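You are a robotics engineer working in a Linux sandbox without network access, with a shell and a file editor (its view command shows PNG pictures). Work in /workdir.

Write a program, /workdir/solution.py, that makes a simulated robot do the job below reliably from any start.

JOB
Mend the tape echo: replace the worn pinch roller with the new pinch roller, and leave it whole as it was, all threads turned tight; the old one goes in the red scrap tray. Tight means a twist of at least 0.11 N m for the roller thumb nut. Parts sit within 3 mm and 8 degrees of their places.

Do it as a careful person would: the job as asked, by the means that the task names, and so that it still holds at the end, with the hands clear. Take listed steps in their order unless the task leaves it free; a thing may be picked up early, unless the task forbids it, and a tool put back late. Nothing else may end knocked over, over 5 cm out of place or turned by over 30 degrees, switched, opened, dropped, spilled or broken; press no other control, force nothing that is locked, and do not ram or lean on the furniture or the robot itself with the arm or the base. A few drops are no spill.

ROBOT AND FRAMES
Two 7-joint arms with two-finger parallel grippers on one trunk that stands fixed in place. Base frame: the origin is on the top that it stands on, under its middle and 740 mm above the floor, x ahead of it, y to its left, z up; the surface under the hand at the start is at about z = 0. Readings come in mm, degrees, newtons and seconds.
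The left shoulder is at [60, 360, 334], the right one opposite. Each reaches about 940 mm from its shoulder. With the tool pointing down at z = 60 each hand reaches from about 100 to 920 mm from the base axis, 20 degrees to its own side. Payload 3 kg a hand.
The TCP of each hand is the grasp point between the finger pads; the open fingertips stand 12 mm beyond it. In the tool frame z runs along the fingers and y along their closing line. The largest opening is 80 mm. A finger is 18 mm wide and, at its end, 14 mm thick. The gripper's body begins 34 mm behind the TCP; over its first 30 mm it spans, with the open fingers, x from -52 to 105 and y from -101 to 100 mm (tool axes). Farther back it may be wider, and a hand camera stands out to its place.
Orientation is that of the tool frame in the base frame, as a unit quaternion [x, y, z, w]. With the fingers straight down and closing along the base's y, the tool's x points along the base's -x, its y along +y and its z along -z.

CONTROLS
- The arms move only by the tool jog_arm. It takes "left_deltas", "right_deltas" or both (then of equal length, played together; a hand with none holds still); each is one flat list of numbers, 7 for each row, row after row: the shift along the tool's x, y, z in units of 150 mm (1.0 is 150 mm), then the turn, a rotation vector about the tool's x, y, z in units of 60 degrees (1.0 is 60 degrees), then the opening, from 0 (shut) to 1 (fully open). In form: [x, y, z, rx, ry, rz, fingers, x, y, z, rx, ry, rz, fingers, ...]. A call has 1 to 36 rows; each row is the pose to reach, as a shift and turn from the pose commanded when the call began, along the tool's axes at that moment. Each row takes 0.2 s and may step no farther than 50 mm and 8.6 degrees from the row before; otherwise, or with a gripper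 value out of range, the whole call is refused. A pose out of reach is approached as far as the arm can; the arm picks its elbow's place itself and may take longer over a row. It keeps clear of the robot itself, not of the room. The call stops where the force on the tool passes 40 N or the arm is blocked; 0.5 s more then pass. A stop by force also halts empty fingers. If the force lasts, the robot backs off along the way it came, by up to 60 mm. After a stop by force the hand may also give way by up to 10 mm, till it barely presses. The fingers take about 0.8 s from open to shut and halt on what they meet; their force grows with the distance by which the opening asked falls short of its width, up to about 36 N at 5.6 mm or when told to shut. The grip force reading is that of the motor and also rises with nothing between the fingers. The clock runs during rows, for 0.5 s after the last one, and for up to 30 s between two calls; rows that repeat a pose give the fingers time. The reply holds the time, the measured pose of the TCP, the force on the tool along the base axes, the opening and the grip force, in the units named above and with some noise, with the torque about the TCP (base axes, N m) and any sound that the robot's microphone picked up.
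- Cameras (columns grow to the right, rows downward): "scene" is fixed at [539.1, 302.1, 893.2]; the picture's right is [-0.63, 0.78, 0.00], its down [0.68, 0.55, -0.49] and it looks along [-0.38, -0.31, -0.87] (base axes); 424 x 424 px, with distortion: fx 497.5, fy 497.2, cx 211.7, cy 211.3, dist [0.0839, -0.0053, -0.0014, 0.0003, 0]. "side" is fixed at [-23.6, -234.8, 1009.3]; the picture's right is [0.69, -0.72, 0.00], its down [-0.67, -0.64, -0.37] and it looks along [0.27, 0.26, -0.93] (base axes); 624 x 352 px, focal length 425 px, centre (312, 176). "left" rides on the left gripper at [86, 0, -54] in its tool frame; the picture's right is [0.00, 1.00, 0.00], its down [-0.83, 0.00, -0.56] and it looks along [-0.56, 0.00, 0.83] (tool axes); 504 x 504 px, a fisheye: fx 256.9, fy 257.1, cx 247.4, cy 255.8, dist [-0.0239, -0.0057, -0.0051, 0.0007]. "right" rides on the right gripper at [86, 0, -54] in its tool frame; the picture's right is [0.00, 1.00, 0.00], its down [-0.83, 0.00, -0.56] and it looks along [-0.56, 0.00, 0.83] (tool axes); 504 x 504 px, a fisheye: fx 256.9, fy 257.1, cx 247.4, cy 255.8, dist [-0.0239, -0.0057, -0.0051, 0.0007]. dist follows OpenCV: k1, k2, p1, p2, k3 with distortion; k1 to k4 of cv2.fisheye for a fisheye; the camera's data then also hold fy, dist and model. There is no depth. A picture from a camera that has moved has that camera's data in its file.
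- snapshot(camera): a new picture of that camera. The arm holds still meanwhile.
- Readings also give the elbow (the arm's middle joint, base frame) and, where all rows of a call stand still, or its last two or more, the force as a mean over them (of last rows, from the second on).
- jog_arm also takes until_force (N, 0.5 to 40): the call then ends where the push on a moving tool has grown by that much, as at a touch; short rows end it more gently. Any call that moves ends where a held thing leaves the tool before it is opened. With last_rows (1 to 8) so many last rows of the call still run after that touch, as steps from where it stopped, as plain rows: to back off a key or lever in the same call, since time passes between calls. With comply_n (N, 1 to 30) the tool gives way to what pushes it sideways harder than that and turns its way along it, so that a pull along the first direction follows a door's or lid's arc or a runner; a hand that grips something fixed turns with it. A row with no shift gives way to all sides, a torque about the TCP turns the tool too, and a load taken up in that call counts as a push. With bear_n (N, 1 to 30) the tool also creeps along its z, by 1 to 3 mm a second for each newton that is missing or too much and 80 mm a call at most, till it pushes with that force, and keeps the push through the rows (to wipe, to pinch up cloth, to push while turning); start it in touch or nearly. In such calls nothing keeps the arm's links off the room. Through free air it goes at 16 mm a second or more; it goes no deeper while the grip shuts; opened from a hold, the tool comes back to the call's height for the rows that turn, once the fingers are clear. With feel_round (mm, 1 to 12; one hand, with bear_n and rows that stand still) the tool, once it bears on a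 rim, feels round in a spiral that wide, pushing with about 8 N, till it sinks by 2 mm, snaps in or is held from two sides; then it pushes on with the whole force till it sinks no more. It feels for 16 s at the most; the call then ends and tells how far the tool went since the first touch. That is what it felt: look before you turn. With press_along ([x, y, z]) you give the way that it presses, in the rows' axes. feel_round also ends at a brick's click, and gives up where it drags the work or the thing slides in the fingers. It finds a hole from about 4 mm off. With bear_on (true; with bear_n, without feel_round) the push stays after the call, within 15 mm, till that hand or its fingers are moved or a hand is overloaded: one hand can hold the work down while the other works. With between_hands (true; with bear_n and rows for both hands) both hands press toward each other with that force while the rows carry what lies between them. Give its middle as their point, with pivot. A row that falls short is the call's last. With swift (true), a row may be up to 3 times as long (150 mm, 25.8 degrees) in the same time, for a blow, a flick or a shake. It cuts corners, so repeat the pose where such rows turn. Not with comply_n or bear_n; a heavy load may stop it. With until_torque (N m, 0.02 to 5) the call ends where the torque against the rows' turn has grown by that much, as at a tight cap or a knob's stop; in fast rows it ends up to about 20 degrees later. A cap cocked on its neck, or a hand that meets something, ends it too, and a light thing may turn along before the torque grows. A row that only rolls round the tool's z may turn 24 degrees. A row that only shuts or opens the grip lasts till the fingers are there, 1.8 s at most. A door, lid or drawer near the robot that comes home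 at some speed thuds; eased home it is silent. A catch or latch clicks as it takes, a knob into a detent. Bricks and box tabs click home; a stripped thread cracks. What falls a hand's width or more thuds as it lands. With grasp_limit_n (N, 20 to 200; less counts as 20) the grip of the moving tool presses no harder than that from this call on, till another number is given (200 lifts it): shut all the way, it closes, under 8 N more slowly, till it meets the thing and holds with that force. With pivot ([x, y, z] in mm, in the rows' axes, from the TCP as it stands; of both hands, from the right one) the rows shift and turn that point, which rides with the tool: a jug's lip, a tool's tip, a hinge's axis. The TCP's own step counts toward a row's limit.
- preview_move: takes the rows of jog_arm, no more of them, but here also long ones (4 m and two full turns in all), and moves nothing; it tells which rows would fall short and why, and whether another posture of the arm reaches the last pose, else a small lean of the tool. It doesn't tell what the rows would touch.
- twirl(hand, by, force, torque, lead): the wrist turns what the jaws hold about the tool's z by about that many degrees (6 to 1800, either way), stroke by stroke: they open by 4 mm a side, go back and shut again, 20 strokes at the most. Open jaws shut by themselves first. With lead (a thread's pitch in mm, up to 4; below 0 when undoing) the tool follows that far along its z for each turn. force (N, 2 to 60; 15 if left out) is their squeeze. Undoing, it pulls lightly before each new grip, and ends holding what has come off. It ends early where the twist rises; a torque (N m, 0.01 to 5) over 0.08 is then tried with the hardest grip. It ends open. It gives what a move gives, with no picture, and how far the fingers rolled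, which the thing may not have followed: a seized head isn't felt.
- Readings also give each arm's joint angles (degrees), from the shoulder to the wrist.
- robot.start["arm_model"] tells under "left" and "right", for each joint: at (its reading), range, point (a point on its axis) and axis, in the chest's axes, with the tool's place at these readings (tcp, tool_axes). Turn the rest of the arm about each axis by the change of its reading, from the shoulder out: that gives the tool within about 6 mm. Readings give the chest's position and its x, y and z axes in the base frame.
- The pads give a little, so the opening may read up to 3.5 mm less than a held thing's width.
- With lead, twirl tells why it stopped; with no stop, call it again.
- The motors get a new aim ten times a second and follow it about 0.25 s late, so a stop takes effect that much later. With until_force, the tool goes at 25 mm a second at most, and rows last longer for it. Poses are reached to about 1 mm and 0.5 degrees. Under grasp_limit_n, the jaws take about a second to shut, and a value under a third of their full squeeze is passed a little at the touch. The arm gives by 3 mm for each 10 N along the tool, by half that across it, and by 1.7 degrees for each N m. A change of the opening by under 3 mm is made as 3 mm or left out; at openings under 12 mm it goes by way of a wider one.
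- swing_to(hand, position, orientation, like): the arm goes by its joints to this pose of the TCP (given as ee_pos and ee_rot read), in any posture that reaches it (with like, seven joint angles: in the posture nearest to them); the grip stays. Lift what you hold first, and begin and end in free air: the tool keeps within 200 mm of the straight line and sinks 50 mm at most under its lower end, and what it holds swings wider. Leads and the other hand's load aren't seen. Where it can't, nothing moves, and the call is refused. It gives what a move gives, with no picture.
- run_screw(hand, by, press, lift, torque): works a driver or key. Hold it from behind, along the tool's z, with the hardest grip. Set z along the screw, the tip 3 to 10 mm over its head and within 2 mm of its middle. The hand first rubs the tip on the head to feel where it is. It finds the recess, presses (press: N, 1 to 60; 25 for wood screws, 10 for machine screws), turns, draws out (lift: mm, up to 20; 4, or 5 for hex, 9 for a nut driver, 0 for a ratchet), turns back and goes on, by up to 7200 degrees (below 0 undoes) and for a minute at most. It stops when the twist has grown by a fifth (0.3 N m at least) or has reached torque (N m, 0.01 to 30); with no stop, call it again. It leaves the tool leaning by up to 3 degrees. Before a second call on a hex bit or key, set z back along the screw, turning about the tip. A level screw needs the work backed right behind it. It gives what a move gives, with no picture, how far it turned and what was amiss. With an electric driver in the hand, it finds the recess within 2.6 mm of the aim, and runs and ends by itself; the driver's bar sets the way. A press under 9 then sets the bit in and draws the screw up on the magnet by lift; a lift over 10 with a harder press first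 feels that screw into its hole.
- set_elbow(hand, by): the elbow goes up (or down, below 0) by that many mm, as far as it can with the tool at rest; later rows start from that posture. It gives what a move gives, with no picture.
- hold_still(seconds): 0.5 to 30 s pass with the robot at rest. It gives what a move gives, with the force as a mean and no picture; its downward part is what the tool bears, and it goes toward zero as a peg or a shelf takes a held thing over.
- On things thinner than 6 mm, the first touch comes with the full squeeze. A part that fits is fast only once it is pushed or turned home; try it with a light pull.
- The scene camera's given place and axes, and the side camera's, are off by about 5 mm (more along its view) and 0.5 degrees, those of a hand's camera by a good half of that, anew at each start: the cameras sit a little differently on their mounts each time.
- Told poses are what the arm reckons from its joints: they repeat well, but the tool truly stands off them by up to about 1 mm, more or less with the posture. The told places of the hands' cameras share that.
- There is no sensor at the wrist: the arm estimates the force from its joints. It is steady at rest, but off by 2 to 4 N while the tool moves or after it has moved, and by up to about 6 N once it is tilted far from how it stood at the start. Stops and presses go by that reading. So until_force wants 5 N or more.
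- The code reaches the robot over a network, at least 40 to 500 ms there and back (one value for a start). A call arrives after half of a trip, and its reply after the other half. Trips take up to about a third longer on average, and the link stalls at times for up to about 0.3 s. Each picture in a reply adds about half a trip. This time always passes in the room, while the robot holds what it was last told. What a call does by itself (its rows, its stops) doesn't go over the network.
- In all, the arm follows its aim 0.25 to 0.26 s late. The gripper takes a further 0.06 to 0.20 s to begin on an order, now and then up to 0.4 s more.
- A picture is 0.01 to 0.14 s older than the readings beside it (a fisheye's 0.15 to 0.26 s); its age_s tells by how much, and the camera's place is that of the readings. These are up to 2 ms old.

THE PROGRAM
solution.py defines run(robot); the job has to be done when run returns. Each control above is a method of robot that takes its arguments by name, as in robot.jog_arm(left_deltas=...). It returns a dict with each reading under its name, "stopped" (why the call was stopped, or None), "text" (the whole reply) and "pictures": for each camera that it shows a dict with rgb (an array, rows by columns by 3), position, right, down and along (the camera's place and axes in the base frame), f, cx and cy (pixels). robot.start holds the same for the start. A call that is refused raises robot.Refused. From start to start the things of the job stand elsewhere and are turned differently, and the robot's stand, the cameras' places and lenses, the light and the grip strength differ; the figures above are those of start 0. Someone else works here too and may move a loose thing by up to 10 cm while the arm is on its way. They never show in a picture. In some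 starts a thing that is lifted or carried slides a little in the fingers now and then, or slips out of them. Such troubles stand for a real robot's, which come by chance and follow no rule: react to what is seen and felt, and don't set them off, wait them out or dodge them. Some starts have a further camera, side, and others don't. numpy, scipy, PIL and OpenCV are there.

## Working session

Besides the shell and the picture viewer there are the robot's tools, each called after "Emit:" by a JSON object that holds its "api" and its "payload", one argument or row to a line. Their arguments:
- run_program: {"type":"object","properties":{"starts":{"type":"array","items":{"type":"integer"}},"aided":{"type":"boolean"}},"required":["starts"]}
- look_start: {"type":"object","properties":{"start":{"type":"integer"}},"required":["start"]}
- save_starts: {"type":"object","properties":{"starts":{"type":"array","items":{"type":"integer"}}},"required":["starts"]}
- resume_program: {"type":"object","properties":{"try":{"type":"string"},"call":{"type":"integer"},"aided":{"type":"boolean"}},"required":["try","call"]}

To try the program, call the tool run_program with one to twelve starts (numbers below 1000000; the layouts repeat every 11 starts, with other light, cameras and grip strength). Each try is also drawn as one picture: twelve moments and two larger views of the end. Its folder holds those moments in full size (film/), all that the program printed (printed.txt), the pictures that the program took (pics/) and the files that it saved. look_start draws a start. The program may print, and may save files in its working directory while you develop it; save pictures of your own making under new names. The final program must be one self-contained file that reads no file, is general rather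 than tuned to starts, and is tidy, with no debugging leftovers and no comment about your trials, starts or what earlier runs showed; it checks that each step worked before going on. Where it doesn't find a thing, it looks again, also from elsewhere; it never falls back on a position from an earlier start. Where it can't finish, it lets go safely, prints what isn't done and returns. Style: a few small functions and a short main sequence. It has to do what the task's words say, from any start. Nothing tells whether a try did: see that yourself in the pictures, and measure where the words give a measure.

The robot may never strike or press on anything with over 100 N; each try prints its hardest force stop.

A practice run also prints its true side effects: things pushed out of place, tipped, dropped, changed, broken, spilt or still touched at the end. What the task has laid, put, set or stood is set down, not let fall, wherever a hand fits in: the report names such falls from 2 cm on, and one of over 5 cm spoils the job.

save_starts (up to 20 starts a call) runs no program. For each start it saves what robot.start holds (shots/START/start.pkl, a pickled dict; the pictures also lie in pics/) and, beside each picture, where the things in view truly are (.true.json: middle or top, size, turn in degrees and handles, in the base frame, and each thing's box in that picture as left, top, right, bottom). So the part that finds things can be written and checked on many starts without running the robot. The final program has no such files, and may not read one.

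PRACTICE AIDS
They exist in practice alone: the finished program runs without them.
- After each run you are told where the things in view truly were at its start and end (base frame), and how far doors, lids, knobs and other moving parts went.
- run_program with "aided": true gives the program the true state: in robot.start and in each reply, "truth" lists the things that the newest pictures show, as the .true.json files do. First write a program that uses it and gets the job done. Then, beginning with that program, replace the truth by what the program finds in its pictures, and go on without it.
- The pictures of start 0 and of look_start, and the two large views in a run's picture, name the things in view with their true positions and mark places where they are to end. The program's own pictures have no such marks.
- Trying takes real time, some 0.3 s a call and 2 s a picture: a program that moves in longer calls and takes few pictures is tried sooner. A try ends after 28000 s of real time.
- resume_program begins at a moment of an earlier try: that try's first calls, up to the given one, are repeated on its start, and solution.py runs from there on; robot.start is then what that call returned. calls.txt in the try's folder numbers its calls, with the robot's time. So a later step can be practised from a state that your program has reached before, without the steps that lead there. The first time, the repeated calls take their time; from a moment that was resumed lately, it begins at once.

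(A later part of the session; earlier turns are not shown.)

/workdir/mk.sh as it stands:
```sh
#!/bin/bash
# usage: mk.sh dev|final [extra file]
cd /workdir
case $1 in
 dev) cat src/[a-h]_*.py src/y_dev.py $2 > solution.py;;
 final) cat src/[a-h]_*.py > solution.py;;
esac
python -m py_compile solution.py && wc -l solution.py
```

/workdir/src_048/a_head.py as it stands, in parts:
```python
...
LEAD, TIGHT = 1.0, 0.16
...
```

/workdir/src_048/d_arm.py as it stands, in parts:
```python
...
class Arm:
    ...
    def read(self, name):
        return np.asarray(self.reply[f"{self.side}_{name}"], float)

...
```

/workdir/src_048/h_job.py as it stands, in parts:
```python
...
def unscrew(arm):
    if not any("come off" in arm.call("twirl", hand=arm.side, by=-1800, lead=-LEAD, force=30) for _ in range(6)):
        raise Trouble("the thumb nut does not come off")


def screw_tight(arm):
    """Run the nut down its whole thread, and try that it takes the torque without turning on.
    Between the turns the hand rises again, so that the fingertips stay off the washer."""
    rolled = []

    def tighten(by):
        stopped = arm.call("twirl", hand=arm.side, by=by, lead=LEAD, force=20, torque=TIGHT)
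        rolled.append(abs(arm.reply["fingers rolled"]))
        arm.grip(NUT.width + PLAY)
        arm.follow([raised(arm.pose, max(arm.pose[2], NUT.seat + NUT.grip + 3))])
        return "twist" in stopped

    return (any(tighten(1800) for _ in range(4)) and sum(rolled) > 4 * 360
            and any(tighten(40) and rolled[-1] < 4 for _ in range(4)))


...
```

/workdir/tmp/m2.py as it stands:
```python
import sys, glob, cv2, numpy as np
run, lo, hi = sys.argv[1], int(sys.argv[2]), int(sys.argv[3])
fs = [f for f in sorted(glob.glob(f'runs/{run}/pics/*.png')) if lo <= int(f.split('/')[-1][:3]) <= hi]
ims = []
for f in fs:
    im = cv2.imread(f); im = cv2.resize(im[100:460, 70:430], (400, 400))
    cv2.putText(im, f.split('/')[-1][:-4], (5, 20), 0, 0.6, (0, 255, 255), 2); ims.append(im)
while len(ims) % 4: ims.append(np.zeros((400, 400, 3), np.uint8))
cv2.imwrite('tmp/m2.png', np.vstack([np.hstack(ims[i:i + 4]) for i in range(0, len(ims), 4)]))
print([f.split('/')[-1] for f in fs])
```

View /workdir/tmp/m2.png

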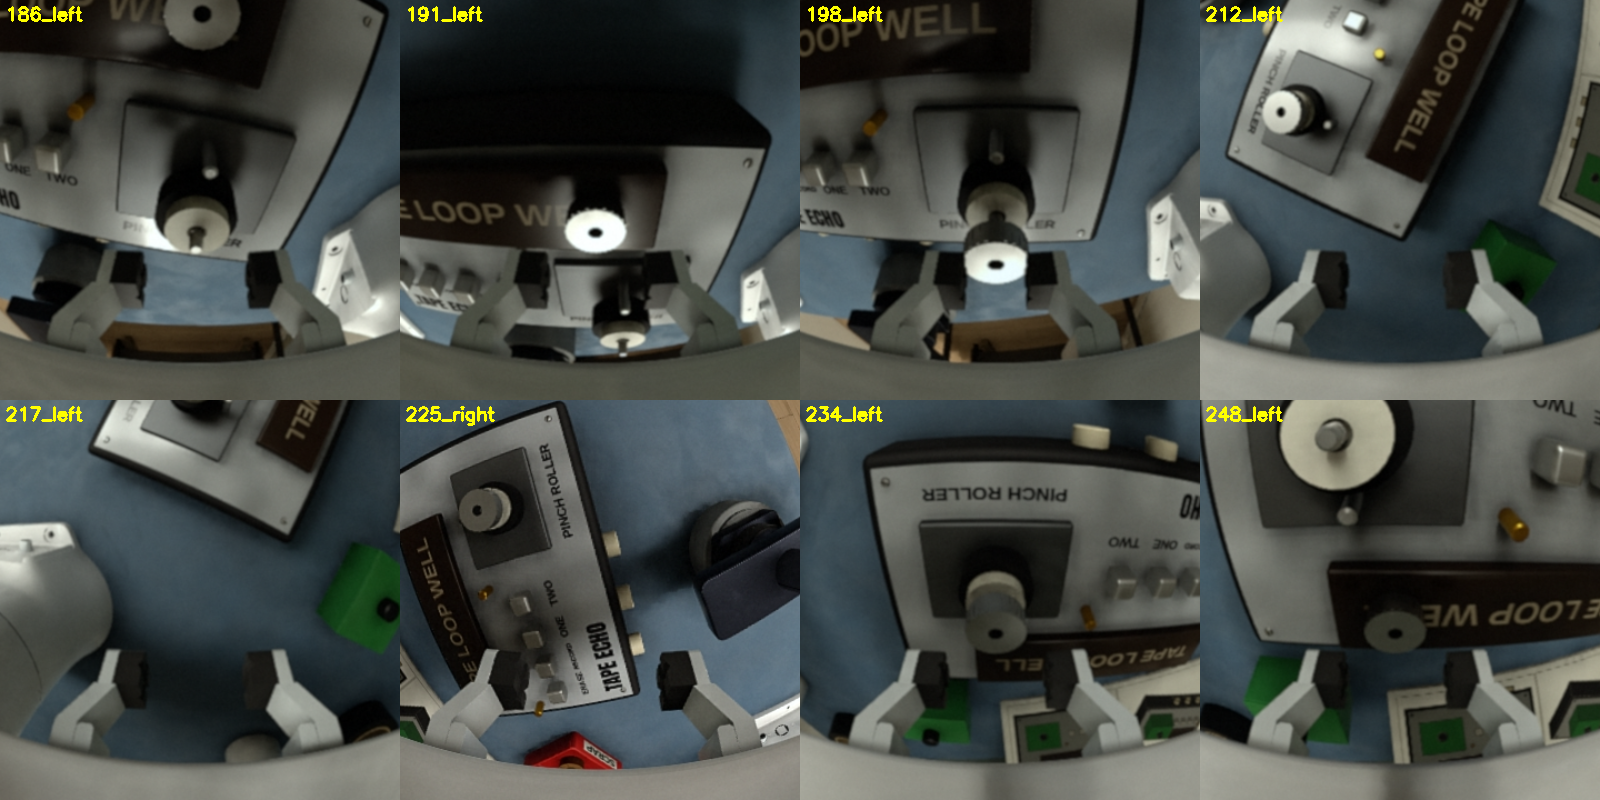

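Emit:
{"api": "run_program", "payload": {
  "starts": [177,178,179,180,181,182,183,184,185,186,187,188],
  "aided": false
}}

```text
start 177: the program ran to its end; ended at 708 s after 198 calls; force stops 0; side effects: none; picture: runs/049_start177/film.png
truly, at the start (base frame, mm): tape echo middle [246.0, 23.0, 55.0], turned -74.0 degrees; new pinch roller middle [204.0, -281.0, 8.0], turned 53.0 degrees; green roller hood middle [248.0, -44.0, 101.0], turned -74.0 degrees; red scrap tray inside top [274.0, 339.0, 4.0], turned -101.0 degrees; tape echo leaflet middle [560.0, 70.0, 133.0], turned -89.0 degrees; duct tape middle [520.0, -380.0, 24.0], turned -105.0 degrees; pen pot middle [510.0, 470.0, 49.0], turned -71.0 degrees; enamel mug middle [350.0, -450.0, 40.0], turned -102.0 degrees
truly, at the end (base frame, mm): tape echo middle [246.0, 23.0, 55.0], turned -74.0 degrees; new pinch roller middle [242.0, -45.0, 84.0], turned 54.0 degrees; green roller hood middle [248.0, -44.0, 101.0], turned -74.0 degrees; worn pinch roller middle [277.0, 342.0, 12.0], turned -74.0 degrees; red scrap tray inside top [274.0, 340.0, 4.0], turned -102.0 degrees

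start 178: the program ran to its end; ended at 762 s after 225 calls; force stops 0; side effects: none; picture: runs/049_start178/film.png
truly, at the start (base frame, mm): tape echo middle [271.0, 105.0, 55.0], turned -84.0 degrees; new pinch roller middle [116.0, 8.0, 8.0], turned -71.0 degrees; green roller hood middle [262.0, 39.0, 101.0], turned -84.0 degrees; red scrap tray inside top [246.0, 380.0, 4.0], turned -91.0 degrees; tape echo leaflet middle [513.0, 77.0, 133.0], turned -89.0 degrees; pen pot middle [510.0, 520.0, 49.0], turned -71.0 degrees; insulating tape middle [330.0, 600.0, 10.0], turned -76.0 degrees; red scrap tray middle [246.0, 380.0, 18.0], turned -91.0 degrees
truly, at the end (base frame, mm): tape echo middle [271.0, 105.0, 55.0], turned -84.0 degrees; new pinch roller middle [257.0, 38.0, 84.0], turned -91.0 degrees; green roller hood middle [262.0, 39.0, 101.0], turned -84.0 degrees; worn pinch roller middle [247.0, 384.0, 12.0], turned -68.0 degrees; red scrap tray inside top [246.0, 380.0, 4.0], turned -91.0 degrees

start 179: the program ran to its end; ended at 783 s after 235 calls; force stops 1, the hardest at 40 N; side effects: none; picture: runs/049_start179/film.png
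truly, at the start (base frame, mm): tape echo middle [288.0, -97.0, 55.0], turned -119.0 degrees; new pinch roller middle [431.0, -325.0, 8.0], turned -70.0 degrees; green roller hood middle [243.0, -146.0, 101.0], turned -119.0 degrees; red scrap tray inside top [278.0, 183.0, 4.0], turned -74.0 degrees; tape echo leaflet middle [599.0, -102.0, 133.0], turned -96.0 degrees; enamel mug middle [400.0, -600.0, 40.0], turned -102.0 degrees; duct tape middle [570.0, -530.0, 24.0], turned -105.0 degrees
truly, at the end (base frame, mm): tape echo middle [288.0, -97.0, 55.0], turned -119.0 degrees; new pinch roller middle [237.0, -144.0, 84.0], turned -78.0 degrees; green roller hood middle [242.0, -146.0, 101.0], turned -119.0 degrees; worn pinch roller middle [279.0, 181.0, 12.0], turned -111.0 degrees; red scrap tray inside top [279.0, 184.0, 4.0], turned -74.0 degrees

start 180: the program ran to its end; ended at 796 s after 217 calls; force stops 0; side effects: none; picture: runs/049_start180/film.png
truly, at the start (base frame, mm): tape echo middle [270.0, 69.0, 55.0], turned -75.0 degrees; new pinch roller middle [173.0, -266.0, 8.0], turned -114.0 degrees; green roller hood middle [272.0, 2.0, 101.0], turned -75.0 degrees; red scrap tray inside top [254.0, 391.0, 4.0], turned -103.0 degrees; duct tape middle [570.0, -330.0, 24.0], turned -105.0 degrees; enamel mug middle [400.0, -400.0, 40.0], turned -102.0 degrees; tape echo leaflet middle [590.0, 159.0, 133.0], turned -85.0 degrees; pen pot middle [560.0, 520.0, 49.0], turned -71.0 degrees
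truly, at the end (base frame, mm): tape echo middle [270.0, 69.0, 55.0], turned -75.0 degrees; new pinch roller middle [266.0, 1.0, 84.0], turned -115.0 degrees; white roller washer middle [266.0, 1.0, 96.0], turned -73.0 degrees; roller thumb nut middle [266.0, 1.0, 107.0], turned 107.0 degrees; green roller hood middle [272.0, 2.0, 101.0], turned -75.0 degrees; worn pinch roller middle [253.0, 392.0, 12.0], turned -75.0 degrees; red scrap tray inside top [255.0, 392.0, 4.0], turned -103.0 degrees

start 181: the program ran to its end; ended at 801 s after 220 calls; force stops 0; side effects: none; picture: runs/049_start181/film.png
truly, at the start (base frame, mm): tape echo middle [223.0, -35.0, 55.0], turned -92.0 degrees; new pinch roller middle [294.0, -244.0, 8.0], turned -51.0 degrees; green roller hood middle [204.0, -100.0, 101.0], turned -92.0 degrees; red scrap tray inside top [247.0, 264.0, 4.0], turned -108.0 degrees; tape echo leaflet middle [483.0, -48.0, 133.0], turned -94.0 degrees; duct tape middle [570.0, -430.0, 24.0], turned -105.0 degrees; enamel mug middle [400.0, -500.0, 40.0], turned -102.0 degrees
truly, at the end (base frame, mm): tape echo middle [222.0, -35.0, 55.0], turned -92.0 degrees; green roller hood middle [204.0, -100.0, 101.0], turned -92.0 degrees; worn pinch roller middle [249.0, 265.0, 12.0], turned -92.0 degrees; red scrap tray inside top [248.0, 265.0, 4.0], turned -108.0 degrees

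start 182: the program ran to its end; ended at 818 s after 216 calls; force stops 0; side effects: none; picture: runs/049_start182/film.png
truly, at the start (base frame, mm): tape echo middle [214.0, 14.0, 55.0], turned -100.0 degrees; new pinch roller middle [250.0, -244.0, 8.0], turned -177.0 degrees; green roller hood middle [187.0, -48.0, 101.0], turned -100.0 degrees; red scrap tray inside top [211.0, 255.0, 4.0], turned -102.0 degrees; duct tape middle [570.0, -430.0, 24.0], turned -105.0 degrees; pen pot middle [560.0, 420.0, 49.0], turned -71.0 degrees; tape echo leaflet middle [509.0, -64.0, 133.0], turned -104.0 degrees; enamel mug middle [400.0, -500.0, 40.0], turned -102.0 degrees
truly, at the end (base frame, mm): tape echo middle [214.0, 14.0, 55.0], turned -100.0 degrees; new pinch roller middle [180.0, -47.0, 84.0], turned -165.0 degrees; green roller hood middle [187.0, -48.0, 101.0], turned -100.0 degrees; worn pinch roller middle [211.0, 256.0, 12.0], turned -100.0 degrees; red scrap tray inside top [211.0, 257.0, 4.0], turned -102.0 degrees

start 183: the program ran to its end; ended at 814 s after 219 calls; force stops 0; side effects: none; picture: runs/049_start183/film.png
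truly, at the start (base frame, mm): tape echo middle [294.0, -243.0, 55.0], turned -85.0 degrees; new pinch roller middle [206.0, -556.0, 8.0], turned 21.0 degrees; green roller hood middle [283.0, -310.0, 101.0], turned -85.0 degrees; red scrap tray inside top [187.0, -2.0, 4.0], turned -63.0 degrees; tape echo leaflet middle [596.0, -281.0, 133.0], turned -90.0 degrees; enamel mug middle [400.0, -700.0, 40.0], turned -102.0 degrees; duct tape middle [570.0, -630.0, 24.0], turned -105.0 degrees; pen pot middle [560.0, 220.0, 49.0], turned -71.0 degrees
truly, at the end (base frame, mm): tape echo middle [294.0, -243.0, 55.0], turned -85.0 degrees; new pinch roller middle [277.0, -310.0, 84.0], turned 37.0 degrees; green roller hood middle [283.0, -310.0, 101.0], turned -85.0 degrees; worn pinch roller middle [192.0, -1.0, 12.0], turned -85.0 degrees; red scrap tray inside top [187.0, -2.0, 4.0], turned -63.0 degrees

start 184: the program ran to its end; ended at 749 s after 197 calls; force stops 1, the hardest at 49 N; side effects: none; picture: runs/049_start184/film.png
truly, at the start (base frame, mm): tape echo middle [265.0, 26.0, 55.0], turned -107.0 degrees; new pinch roller middle [381.0, -255.0, 8.0], turned -75.0 degrees; green roller hood middle [231.0, -31.0, 101.0], turned -107.0 degrees; red scrap tray inside top [246.0, 323.0, 4.0], turned -127.0 degrees; tape echo leaflet middle [561.0, 6.0, 133.0], turned -98.0 degrees; pen pot middle [560.0, 470.0, 49.0], turned -71.0 degrees
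truly, at the end (base frame, mm): tape echo middle [265.0, 26.0, 55.0], turned -107.0 degrees; new pinch roller middle [224.0, -30.0, 84.0], turned -75.0 degrees; green roller hood middle [230.0, -31.0, 101.0], turned -107.0 degrees; worn pinch roller middle [246.0, 322.0, 12.0], turned -102.0 degrees; red scrap tray inside top [246.0, 323.0, 4.0], turned -127.0 degrees

start 185: the program ran to its end; ended at 950 s after 219 calls; force stops 0; side effects: none; picture: runs/049_start185/film.png
truly, at the start (base frame, mm): tape echo middle [284.0, -148.0, 55.0], turned -82.0 degrees; new pinch roller middle [121.0, -70.0, 8.0], turned 126.0 degrees; green roller hood middle [277.0, -215.0, 101.0], turned -82.0 degrees; red scrap tray inside top [93.0, 150.0, 4.0], turned -92.0 degrees; enamel mug middle [350.0, -550.0, 40.0], turned -102.0 degrees; tape echo leaflet middle [542.0, -30.0, 133.0], turned -87.0 degrees; duct tape middle [520.0, -480.0, 24.0], turned -105.0 degrees
truly, at the end (base frame, mm): tape echo middle [284.0, -148.0, 55.0], turned -82.0 degrees; new pinch roller middle [270.0, -216.0, 84.0], turned 126.0 degrees; green roller hood middle [277.0, -215.0, 101.0], turned -82.0 degrees; worn pinch roller middle [92.0, 151.0, 12.0], turned -81.0 degrees; red scrap tray inside top [93.0, 151.0, 4.0], turned -92.0 degrees

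start 186: the program ran to its end; ended at 764 s after 268 calls; force stops 0; side effects: none; picture: runs/049_start186/film.png
truly, at the start (base frame, mm): tape echo middle [285.0, -99.0, 55.0], turned -68.0 degrees; new pinch roller middle [224.0, -381.0, 8.0], turned 20.0 degrees; green roller hood middle [294.0, -165.0, 101.0], turned -68.0 degrees; red scrap tray inside top [199.0, 195.0, 4.0], turned -103.0 degrees; duct tape middle [520.0, -530.0, 24.0], turned -105.0 degrees; tape echo leaflet middle [563.0, -184.0, 133.0], turned -88.0 degrees; enamel mug middle [350.0, -600.0, 40.0], turned -102.0 degrees; pen pot middle [510.0, 320.0, 49.0], turned -71.0 degrees
truly, at the end (base frame, mm): tape echo middle [285.0, -98.0, 55.0], turned -68.0 degrees; new pinch roller middle [289.0, -167.0, 84.0], turned 20.0 degrees; green roller hood middle [294.0, -165.0, 101.0], turned -68.0 degrees; worn pinch roller middle [197.0, 193.0, 12.0], turned -69.0 degrees; red scrap tray inside top [200.0, 196.0, 4.0], turned -103.0 degrees

start 187: the program ran to its end; ended at 759 s after 218 calls; force stops 1, the hardest at 40 N; side effects: none; picture: runs/049_start187/film.png
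truly, at the start (base frame, mm): tape echo middle [210.0, -76.0, 55.0], turned -102.0 degrees; new pinch roller middle [260.0, -285.0, 8.0], turned 143.0 degrees; green roller hood middle [181.0, -136.0, 101.0], turned -102.0 degrees; red scrap tray inside top [310.0, 207.0, 4.0], turned -76.0 degrees; tape echo leaflet middle [529.0, 24.0, 133.0], turned -91.0 degrees; duct tape middle [520.0, -480.0, 24.0], turned -105.0 degrees; enamel mug middle [350.0, -550.0, 40.0], turned -102.0 degrees
truly, at the end (base frame, mm): tape echo middle [210.0, -76.0, 55.0], turned -102.0 degrees; new pinch roller middle [174.0, -135.0, 84.0], turned 160.0 degrees; green roller hood middle [180.0, -136.0, 101.0], turned -102.0 degrees; worn pinch roller middle [311.0, 208.0, 12.0], turned -102.0 degrees; red scrap tray inside top [311.0, 208.0, 4.0], turned -76.0 degrees

start 188: the program ran to its end; ended at 806 s after 226 calls; force stops 0; side effects: none; picture: runs/049_start188/film.png
truly, at the start (base frame, mm): tape echo middle [246.0, 23.0, 55.0], turned -74.0 degrees; new pinch roller middle [204.0, -281.0, 8.0], turned 53.0 degrees; green roller hood middle [248.0, -44.0, 101.0], turned -74.0 degrees; red scrap tray inside top [274.0, 339.0, 4.0], turned -101.0 degrees; tape echo leaflet middle [560.0, 70.0, 133.0], turned -89.0 degrees; duct tape middle [520.0, -380.0, 24.0], turned -105.0 degrees; pen pot middle [510.0, 470.0, 49.0], turned -71.0 degrees
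truly, at the end (base frame, mm): tape echo middle [246.0, 23.0, 55.0], turned -74.0 degrees; new pinch roller middle [243.0, -45.0, 84.0], turned 51.0 degrees; green roller hood middle [248.0, -44.0, 101.0], turned -74.0 degrees; worn pinch roller middle [275.0, 339.0, 12.0], turned -76.0 degrees; red scrap tray inside top [274.0, 340.0, 4.0], turned -102.0 degrees
```

```bash
cd /workdir; cmp solution.py tmp/final_048.py && echo "solution.py is the final build"; for d in runs/049_*; do echo "$d: printed=[$(cat $d/printed.txt | head -c 300)]"; python - <<EOF
L=[l.split() for l in open('$d/calls.txt')]
print(''.join({'jog_arm':'.','swing_to':'S','snapshot':'o','twirl':'T','preview_move':'p','set_elbow':'E'}.get(l[3],'?') for l in L))
EOF
done; python tmp/m2.py 049_start181 120 220
```

```text
solution.py is the final build
runs/049_start177: printed=[]
.So.Sooo.o.o.S.o.Sp....o...........Eop...o...TTT........Eop...o...........Eo.Sp....o.....o......Eo.Sp......o.....o.......Eop...o.....o......Eop...o.....o....T..T..T..T....Eop...o.....o..........Eo.S
runs/049_start178: printed=[]
.So.Sooo.o.o.S.o.Sp....o...........Eo.Sp....o...TTT.........Eop...o...........Eop...o.....o......Eop....o......Ep..op..op..op....o.....o.......Eop...o.....o.......Eop...o.....o....T..T..T..T....Eo.Sp....o.....o...........Eo.S
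runs/049_start179: printed=[]
.So.Sooo.o.o.S.o.Sp....o...........Eop...o...TTT........Eop...o...........Eop...o...........Eo.Sp....o.....o......Eop.....o...........Eo.Sp....o.....o.......Eop...o.....o.......Eop...o.....o....T..T..T..T....Eop...o.....o..........Eo.S
runs/049_start180: printed=[]
.So.Sooo.o.o.S.op...o...........Eop...o...TTT.........Eop...o...........Eoppp...o......o......Eo.Sp......o............Eo.Sp....o.....o......Eop...o.....o......Eop...o.....o....T..T..T..T....Eop...o.....o..........Eo.S
runs/049_start181: printed=[]
.So.Sooo.o.o.S.o.Sp....o............Eop....o...TTT........Eop...o...........Eop...o...........Eo.Sp....o.....o......Eo.Sp.....o.....o.......Eop...o.....o......Eop...o.....o....T..T..T..T....Eop.....o......o..........Eo.S
runs/049_start182: printed=[]
.So.Sooo.o.o.S.o.Sp....o...........Eop...o...TTT........Eop...o...........Eop...o...........Eo.Sp....o.....o......Eo.Sp.....o.....o.......Eop...o.....o......Eop...o.....o....T..T..T..T....Eop...o.....o...........Eo.S
runs/049_start183: printed=[]
.So.Sooo.o.o.S.o.Sp....o...........Eop...o...TTT........Eop...o...........Eop...o.....o......Eo.Sp.....o............Eo.Sp....o.....o.......Eop...o.....o.......Eop...o.....o....T..T..T..T....Eop...o.....o............Eo.S
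runs/049_start184: printed=[]
.So.Sooo.o.o.S.o.Sp....o...........Eop...o...TTT........Eop...o...........Eo.Sp....o......o......Eo.Sp.....o.....o......Eop...o.....o......Eop...o.....o....T..T..T..T....Eop...o.....o..........Eo.S
runs/049_start185: printed=[]
.So.Sooo.o.o.S.o.Sp....o...........Eop...o...TTTTT........Eop...o...........Eop...o...........Eo.Sp....o.....o......Eo.Sp.....o.....o.......Eop...o.....o.......Eop...o.....o....T..T..T..T....Eop...o.....o...........Eo.S
runs/049_start186: printed=[]
.So.Sooo.o.o.S.o.Sp....o...........Eop...o...TTT........Eop...o...........Eop...o...........Eo.Sp....o.....o......Eo.Sppppppppppppppppppppppppppppppppp......o............Eop...o.....o.......Eop...o.....o.......Eop...o.....o....T..T..T..T....Eop...o.....o..........Eo.S
runs/049_start187: printed=[]
.So.Sooo.o.o.S.o.Sp....o...........Eop...o...TTT.........Eop...o...........Eop...o...........Eo.Sp....o.....o......Eo.Sp......o.....o.......Eop...o.....o.......Eop...o.....o....T..T..T..T....Eop...o.....o..........Eo.S
runs/049_start188: printed=[]
.So.Sooo.o.o.S.o.Sp....o...........Eop...o...TTT........Eop...o...........Eo.Sp....o.....o......Eo.Sp......op..oppp.Sp...op..o.Sp.....o.....o.......Eop...o.....o......Eop...o.....o....T..T..T..T....Eop...o.....o...........Eo.S
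['124_right.png', '131_right.png', '139_right.png', '150_left.png', '156_left.png', '166_left.png', '171_left.png', '177_left.png', '186_left.png', '191_left.png', '197_left.png']
```

View /workdir/tmp/m2.png

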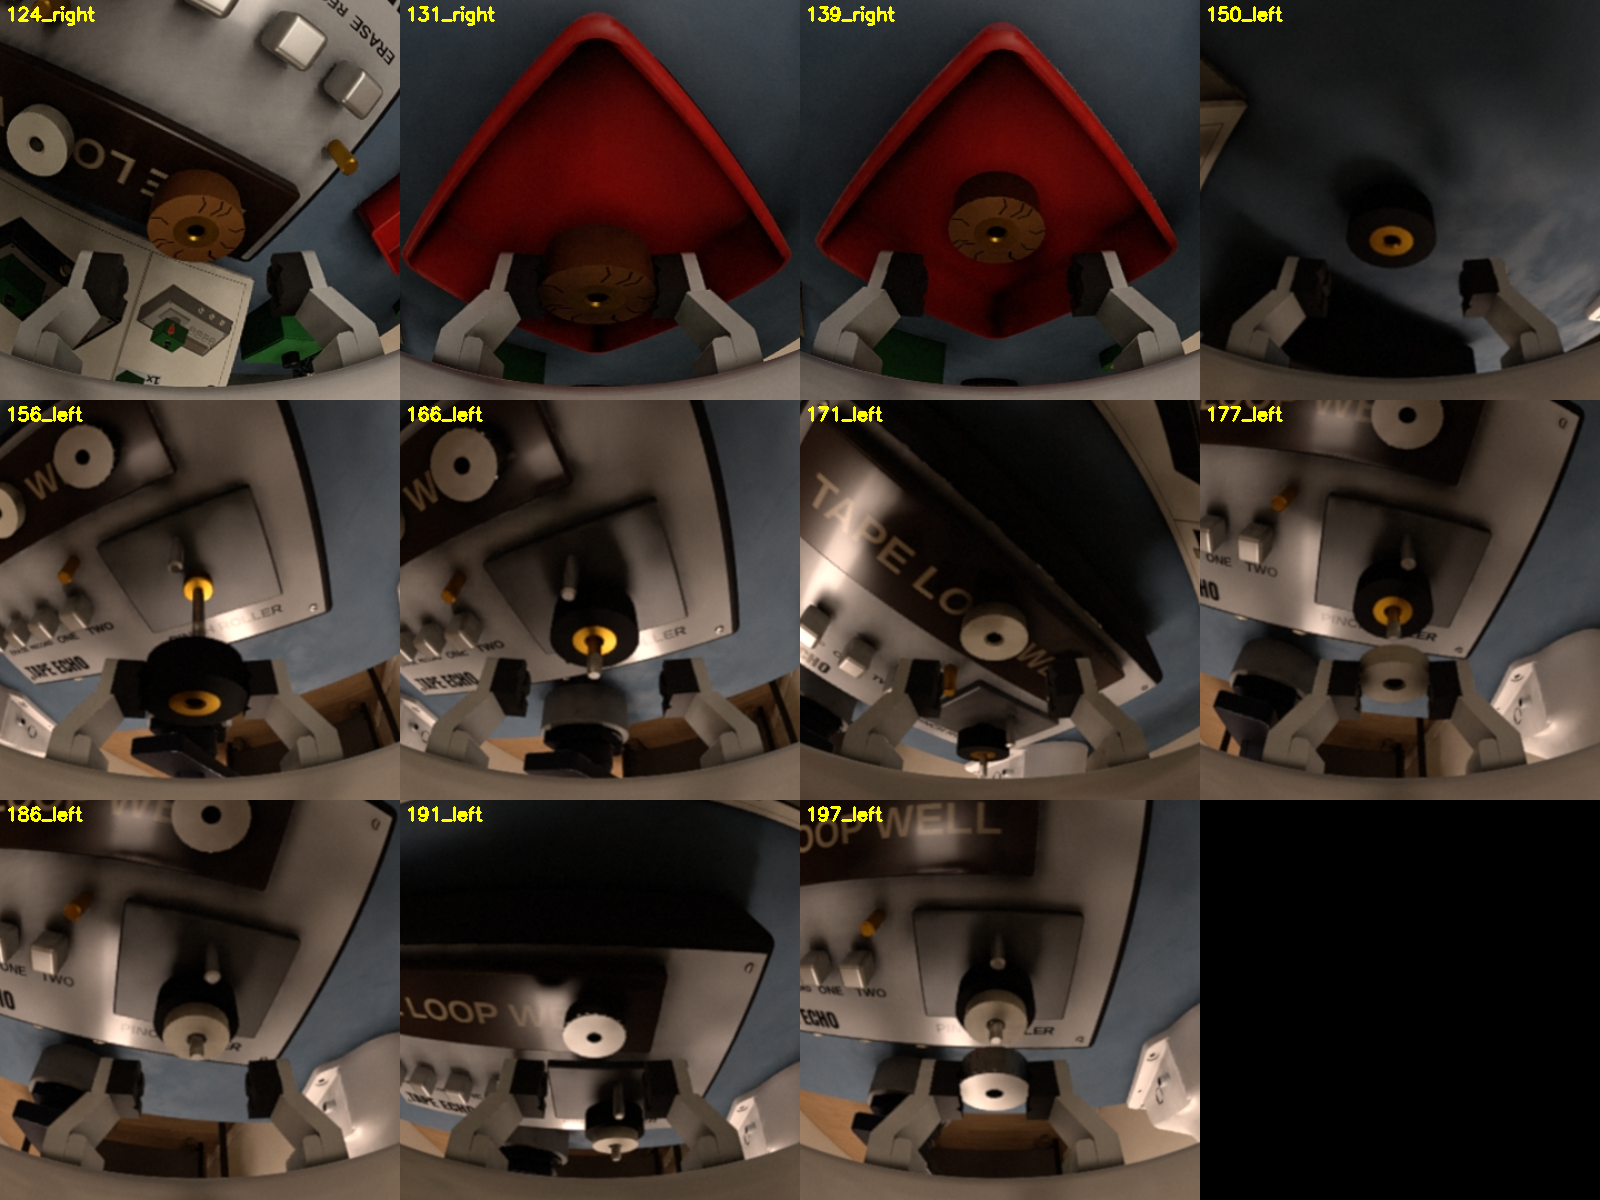

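```bash
cd /workdir && python - <<'EOF'
import glob
from collections import Counter
cnt = Counter()
for d in sorted(glob.glob('runs/0[1-4]*_start*')):
    try: L=[l.split() for l in open(d+'/calls.txt')]
    except: continue
    seq=[]; 
    for i,l in enumerate(L):
        if len(l)>3 and l[3]=='twirl':
            if seq and seq[-1][0]!=i-1: break
            seq.append((i, float(l[1])-float(L[i-1][1])))
    if seq and int(d[5:8])>=18:
        cnt[len(seq)]+=1
        if len(seq)>3 or d.startswith('runs/049'): print(d, 'first call', seq[0][0]+1, [round(t) for _,t in seq])
print(cnt)
EOF
```

```text
runs/018_start103 first call 41 [73, 42, 29, 31]
runs/018_start99 first call 44 [67, 63, 62, 10]
runs/022_start113 first call 88 [64, 62, 62, 10]
runs/032_start143 first call 48 [65, 64, 64, 10]
runs/032_start152 first call 46 [71, 63, 62, 78, 63]
runs/037_start154 first call 46 [65, 63, 63, 10]
runs/048_start165 first call 46 [65, 63, 65, 10]
runs/048_start176 first call 46 [66, 63, 64, 10]
runs/049_start177 first call 46 [70, 64, 60]
runs/049_start178 first call 49 [74, 74, 31]
runs/049_start179 first call 46 [67, 73, 45]
runs/049_start180 first call 43 [74, 75, 32]
runs/049_start181 first call 48 [69, 74, 45]
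runs/049_start182 first call 46 [69, 69, 70]
runs/049_start183 first call 46 [67, 76, 44]
runs/049_start184 first call 46 [75, 75, 31]
runs/049_start185 first call 46 [72, 64, 63, 64, 61]
runs/049_start186 first call 46 [69, 76, 45]
runs/049_start187 first call 46 [64, 80, 61]
runs/049_start188 first call 46 [69, 64, 58]
Counter({3: 127, 4: 7, 5: 2})
```

```bash
cd /workdir && cat > tmp/res_tw.py <<'EOF'

def run(robot):
    print(robot.start["text"][:900])
    side = "left" if robot.start["left_opening"] < 40 else "right"
    for _ in range(8):
        r = robot.twirl(hand=side, by=-1800, lead=-LEAD, force=30)
        print(r["time"], r["fingers rolled"], r[side + "_ee_pos"], r[side + "_joint angles"], r["stopped"])
        if "come off" in (r["stopped"] or ""): break
EOF
./mk.sh dev tmp/res_tw.py
python - <<'EOF'
import glob
from collections import Counter
cnt = Counter()
for d in sorted(glob.glob('runs/0[1-4]*_start*')):
    try: L=[l.split() for l in open(d+'/calls.txt')]
    except: continue
    T=[(i, round(float(l[1])-float(L[i-1][1]))) for i,l in enumerate(L) if len(l)>3 and l[3]=='twirl']
    later=[t for k,(i,t) in enumerate(T) if i>110]
    if later and int(d[5:8])>=29:
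        cnt[len(later)]+=1
        if d.startswith('runs/049') or len(later)!=4: print(d, later)
print(cnt)
EOF
```

```text
1020 solution.py
runs/030_start134 [18, 26]
runs/031_start134 [40, 61, 62, 36, 12]
runs/032_start152 [65, 61, 23, 8, 13]
runs/048_start165 [30, 68, 74, 40, 13]
runs/049_start177 [62, 60, 35, 12]
runs/049_start178 [60, 62, 36, 12]
runs/049_start179 [64, 61, 23, 12]
runs/049_start180 [62, 63, 37, 13]
runs/049_start181 [63, 61, 37, 12]
runs/049_start182 [63, 62, 36, 12]
runs/049_start183 [60, 60, 36, 12]
runs/049_start184 [64, 61, 23, 12]
runs/049_start185 [66, 63, 24, 12]
runs/049_start186 [63, 61, 35, 12]
runs/049_start187 [62, 60, 34, 12]
runs/049_start188 [64, 63, 36, 12]
Counter({4: 70, 5: 3, 2: 1})
```

Emit:
{"api": "resume_program", "payload": {
  "try": "049_start185",
  "call": 45,
  "aided": true
}}

```text
start 185: the program ran to its end; ended at 437 s after 5 calls; force stops 0; side effects: echo nut is still touched; picture: runs/050_start185/film.png
truly, at the start (base frame, mm): tape echo middle [284.0, -148.0, 55.0], turned -82.0 degrees; new pinch roller middle [121.0, -70.0, 8.0], turned 126.0 degrees; green roller hood middle [277.0, -215.0, 101.0], turned -82.0 degrees; red scrap tray inside top [93.0, 150.0, 4.0], turned -92.0 degrees; enamel mug middle [350.0, -550.0, 40.0], turned -102.0 degrees; tape echo leaflet middle [542.0, -30.0, 133.0], turned -87.0 degrees; duct tape middle [520.0, -480.0, 24.0], turned -105.0 degrees
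truly, at the end (base frame, mm): tape echo middle [284.0, -148.0, 55.0], turned -82.0 degrees; new pinch roller middle [121.0, -70.0, 8.0], turned 126.0 degrees; green roller hood middle [340.0, 80.0, 38.0], turned -82.0 degrees; red scrap tray inside top [93.0, 150.0, 4.0], turned -92.0 degrees; tape echo leaflet middle [542.0, -30.0, 133.0], turned -87.0 degrees; enamel mug middle [350.0, -550.0, 40.0], turned -102.0 degrees; duct tape middle [520.0, -480.0, 24.0], turned -105.0 degrees; red scrap tray middle [93.0, 150.0, 18.0], turned -92.0 degrees
time: 112.2
left_ee_pos: [269.8, -216.0, 114.4]
left_ee_rot: [-0.07, 0.998, -0.002, 0.003]
left_wrist_force: [-0.1, 1.6, 1.2]
left_ft_torque: [-0.08, -0.25, 0.03]
left_opening: 23.5
left_finger_force: 41.9
left_joint angles: [-67.8, -38.7, 135.4, 111.6, 37.9, 45.1, 54.0]
left_elbow: [21.6, 113.0, 544.1]
right_ee_pos: [340.9, -388.3, 619.8]
right_ee_rot: [-0.002, 1.0, 0.0, -0.001]
right_wrist_force: [0.8, -0.5, -0.3]
right_ft_torque: [0.11, -0.03, -0.08]
right_opening: 79.9
right_finger_force: 0.1
right_joint angles: [-1.5, -40.7, -2.2, 112.3, -1.5, 108.6, -3.8]
right_elbow: [-84.2, -359.0, 626.9]
left joints allow a turn about the tool's z of: [270.0, -30.0]
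chest position: [-0.0, -0.2, 334.1]
chest axes: [[1.0, 0.0, 0.0], [0.0, 1.0, 0.0], [0.0, 0.0, 1.0]]
184.7 -383.0 [270.0, -216.2, 115.1] [-95.3, -29.5, 164.9, 112.9, 11.5, 39.3, -87.5] None
249.7 -485.0 [270.6, -216.0, 115.9] [-95.5, -29.6, 164.9, 112.4, 11.2, 40.4, -143.4] None
312.5 -467.0 [270.2, -215.9, 117.5] [-95.5, -29.6, 164.9, 112.0, 11.3, 41.3, -157.2] None
375.9 -466.0 [270.5, -216.3, 118.5] [-95.5, -29.4, 164.9, 112.1, 11.2, 41.1, -113.3] None
436.3 -464.0 [270.0, -215.3, 124.4] [-90.7, -29.4, 159.9, 112.2, 14.4, 42.2, -131.1] it has come off its thread and is still held
```

```bash
cd /workdir && python - <<'EOF'
p='src/h_job.py'; s=open(p).read()
s=s.replace('lead=-LEAD, force=30) for _ in range(6)):','lead=-LEAD, force=30) for _ in range(12)):')
s=s.replace('any(tighten(1800) for _ in range(4))','any(tighten(1800) for _ in range(10))')
open(p,'w').write(s)
EOF
diff -r src src_048; ./mk.sh dev
```

```text
diff -r src/h_job.py src_048/h_job.py
95c95
<     if not any("come off" in arm.call("twirl", hand=arm.side, by=-1800, lead=-LEAD, force=30) for _ in range(12)):
---
>     if not any("come off" in arm.call("twirl", hand=arm.side, by=-1800, lead=-LEAD, force=30) for _ in range(6)):
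111c111
<     return (any(tighten(1800) for _ in range(10)) and sum(rolled) > 4 * 360
---
>     return (any(tighten(1800) for _ in range(4)) and sum(rolled) > 4 * 360
1012 solution.py
```

Emit:
{"api": "run_program", "payload": {
  "starts": [167,168,179,184,187,160,173,178],
  "aided": true
}}

```text
start 167: the program ran to its end; ended at 761 s after 222 calls; force stops 0; side effects: none; picture: runs/051_start167/film.png
truly, at the start (base frame, mm): tape echo middle [271.0, 105.0, 55.0], turned -84.0 degrees; new pinch roller middle [116.0, 8.0, 8.0], turned -71.0 degrees; green roller hood middle [262.0, 39.0, 101.0], turned -84.0 degrees; red scrap tray inside top [246.0, 380.0, 4.0], turned -91.0 degrees; tape echo leaflet middle [513.0, 77.0, 133.0], turned -89.0 degrees; pen pot middle [510.0, 520.0, 49.0], turned -71.0 degrees; red scrap tray middle [246.0, 380.0, 18.0], turned -91.0 degrees; insulating tape middle [330.0, 600.0, 10.0], turned -76.0 degrees
truly, at the end (base frame, mm): tape echo middle [271.0, 105.0, 55.0], turned -84.0 degrees; new pinch roller middle [256.0, 38.0, 84.0], turned -88.0 degrees; green roller hood middle [262.0, 39.0, 101.0], turned -84.0 degrees; worn pinch roller middle [250.0, 384.0, 12.0], turned -68.0 degrees; red scrap tray inside top [246.0, 381.0, 4.0], turned -91.0 degrees

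start 168: the program ran to its end; ended at 863 s after 236 calls; force stops 0; side effects: none; picture: runs/051_start168/film.png
truly, at the start (base frame, mm): tape echo middle [288.0, -97.0, 55.0], turned -119.0 degrees; new pinch roller middle [431.0, -325.0, 8.0], turned -70.0 degrees; green roller hood middle [243.0, -146.0, 101.0], turned -119.0 degrees; red scrap tray inside top [278.0, 183.0, 4.0], turned -74.0 degrees; tape echo leaflet middle [599.0, -102.0, 133.0], turned -96.0 degrees; pen pot middle [560.0, 320.0, 49.0], turned -71.0 degrees; enamel mug middle [400.0, -600.0, 40.0], turned -102.0 degrees; duct tape middle [570.0, -530.0, 24.0], turned -105.0 degrees; red scrap tray middle [278.0, 183.0, 18.0], turned -74.0 degrees
truly, at the end (base frame, mm): tape echo middle [288.0, -97.0, 55.0], turned -119.0 degrees; new pinch roller middle [237.0, -143.0, 84.0], turned -71.0 degrees; green roller hood middle [242.0, -146.0, 101.0], turned -119.0 degrees; worn pinch roller middle [282.0, 186.0, 12.0], turned -118.0 degrees; red scrap tray inside top [278.0, 184.0, 4.0], turned -74.0 degrees

start 179: the program ran to its end; ended at 826 s after 252 calls; force stops 0; side effects: none; picture: runs/051_start179/film.png
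truly, at the start (base frame, mm): tape echo middle [288.0, -97.0, 55.0], turned -119.0 degrees; new pinch roller middle [431.0, -325.0, 8.0], turned -70.0 degrees; green roller hood middle [243.0, -146.0, 101.0], turned -119.0 degrees; red scrap tray inside top [278.0, 183.0, 4.0], turned -74.0 degrees; tape echo leaflet middle [599.0, -102.0, 133.0], turned -96.0 degrees; enamel mug middle [400.0, -600.0, 40.0], turned -102.0 degrees; duct tape middle [570.0, -530.0, 24.0], turned -105.0 degrees
truly, at the end (base frame, mm): tape echo middle [288.0, -97.0, 55.0], turned -119.0 degrees; new pinch roller middle [237.0, -143.0, 84.0], turned -66.0 degrees; green roller hood middle [242.0, -146.0, 101.0], turned -119.0 degrees; worn pinch roller middle [279.0, 185.0, 12.0], turned -119.0 degrees; red scrap tray inside top [278.0, 184.0, 4.0], turned -74.0 degrees

start 184: the program ran to its end; ended at 773 s after 200 calls; force stops 3, the hardest at 44 N; side effects: none; picture: runs/051_start184/film.png
truly, at the start (base frame, mm): tape echo middle [265.0, 26.0, 55.0], turned -107.0 degrees; new pinch roller middle [381.0, -255.0, 8.0], turned -75.0 degrees; green roller hood middle [231.0, -31.0, 101.0], turned -107.0 degrees; red scrap tray inside top [246.0, 323.0, 4.0], turned -127.0 degrees; tape echo leaflet middle [561.0, 6.0, 133.0], turned -98.0 degrees; pen pot middle [560.0, 470.0, 49.0], turned -71.0 degrees
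truly, at the end (base frame, mm): tape echo middle [265.0, 26.0, 55.0], turned -107.0 degrees; new pinch roller middle [224.0, -30.0, 84.0], turned -75.0 degrees; green roller hood middle [231.0, -31.0, 101.0], turned -107.0 degrees; worn pinch roller middle [243.0, 320.0, 12.0], turned -102.0 degrees; red scrap tray inside top [247.0, 324.0, 4.0], turned -127.0 degrees

start 187: the program ran to its end; ended at 758 s after 220 calls; force stops 0; side effects: none; picture: runs/051_start187/film.png
truly, at the start (base frame, mm): tape echo middle [210.0, -76.0, 55.0], turned -102.0 degrees; new pinch roller middle [260.0, -285.0, 8.0], turned 143.0 degrees; green roller hood middle [181.0, -136.0, 101.0], turned -102.0 degrees; red scrap tray inside top [310.0, 207.0, 4.0], turned -76.0 degrees; tape echo leaflet middle [529.0, 24.0, 133.0], turned -91.0 degrees; duct tape middle [520.0, -480.0, 24.0], turned -105.0 degrees; enamel mug middle [350.0, -550.0, 40.0], turned -102.0 degrees
truly, at the end (base frame, mm): tape echo middle [210.0, -76.0, 55.0], turned -102.0 degrees; new pinch roller middle [174.0, -135.0, 84.0], turned 163.0 degrees; green roller hood middle [181.0, -136.0, 101.0], turned -103.0 degrees; worn pinch roller middle [311.0, 209.0, 12.0], turned -102.0 degrees; red scrap tray inside top [311.0, 207.0, 4.0], turned -76.0 degrees

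start 160: the program ran to its end; ended at 783 s after 220 calls; force stops 1, the hardest at 45 N; side effects: none; picture: runs/051_start160/film.png
truly, at the start (base frame, mm): tape echo middle [214.0, 14.0, 55.0], turned -100.0 degrees; new pinch roller middle [250.0, -244.0, 8.0], turned -177.0 degrees; green roller hood middle [187.0, -48.0, 101.0], turned -100.0 degrees; red scrap tray inside top [211.0, 255.0, 4.0], turned -102.0 degrees; tape echo leaflet middle [509.0, -64.0, 133.0], turned -104.0 degrees; duct tape middle [570.0, -430.0, 24.0], turned -105.0 degrees; pen pot middle [560.0, 420.0, 49.0], turned -71.0 degrees
truly, at the end (base frame, mm): tape echo middle [214.0, 14.0, 55.0], turned -100.0 degrees; new pinch roller middle [181.0, -47.0, 84.0], turned -170.0 degrees; green roller hood middle [187.0, -48.0, 101.0], turned -100.0 degrees; worn pinch roller middle [213.0, 261.0, 12.0], turned -100.0 degrees; red scrap tray inside top [211.0, 256.0, 4.0], turned -102.0 degrees

start 173: the program ran to its end; ended at 749 s after 225 calls; force stops 2, the hardest at 52 N; side effects: none; picture: runs/051_start173/film.png
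truly, at the start (base frame, mm): tape echo middle [265.0, 26.0, 55.0], turned -107.0 degrees; new pinch roller middle [381.0, -255.0, 8.0], turned -75.0 degrees; green roller hood middle [231.0, -31.0, 101.0], turned -107.0 degrees; red scrap tray inside top [246.0, 323.0, 4.0], turned -127.0 degrees; tape echo leaflet middle [561.0, 6.0, 133.0], turned -98.0 degrees; duct tape middle [570.0, -380.0, 24.0], turned -105.0 degrees; pen pot middle [560.0, 470.0, 49.0], turned -71.0 degrees; enamel mug middle [400.0, -450.0, 40.0], turned -102.0 degrees
truly, at the end (base frame, mm): tape echo middle [265.0, 26.0, 55.0], turned -107.0 degrees; new pinch roller middle [224.0, -29.0, 84.0], turned -75.0 degrees; green roller hood middle [230.0, -31.0, 101.0], turned -107.0 degrees; worn pinch roller middle [250.0, 322.0, 12.0], turned -106.0 degrees; red scrap tray inside top [247.0, 324.0, 4.0], turned -127.0 degrees

start 178: the program ran to its end; ended at 715 s after 200 calls; force stops 0; side effects: none; picture: runs/051_start178/film.png
truly, at the start (base frame, mm): tape echo middle [271.0, 105.0, 55.0], turned -84.0 degrees; new pinch roller middle [116.0, 8.0, 8.0], turned -71.0 degrees; green roller hood middle [262.0, 39.0, 101.0], turned -84.0 degrees; red scrap tray inside top [246.0, 380.0, 4.0], turned -91.0 degrees; tape echo leaflet middle [513.0, 77.0, 133.0], turned -89.0 degrees; pen pot middle [510.0, 520.0, 49.0], turned -71.0 degrees; insulating tape middle [330.0, 600.0, 10.0], turned -76.0 degrees; red scrap tray middle [246.0, 380.0, 18.0], turned -91.0 degrees
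truly, at the end (base frame, mm): tape echo middle [271.0, 105.0, 55.0], turned -84.0 degrees; new pinch roller middle [257.0, 38.0, 84.0], turned -86.0 degrees; green roller hood middle [262.0, 39.0, 101.0], turned -84.0 degrees; worn pinch roller middle [247.0, 385.0, 12.0], turned -67.0 degrees; red scrap tray inside top [246.0, 380.0, 4.0], turned -91.0 degrees
```

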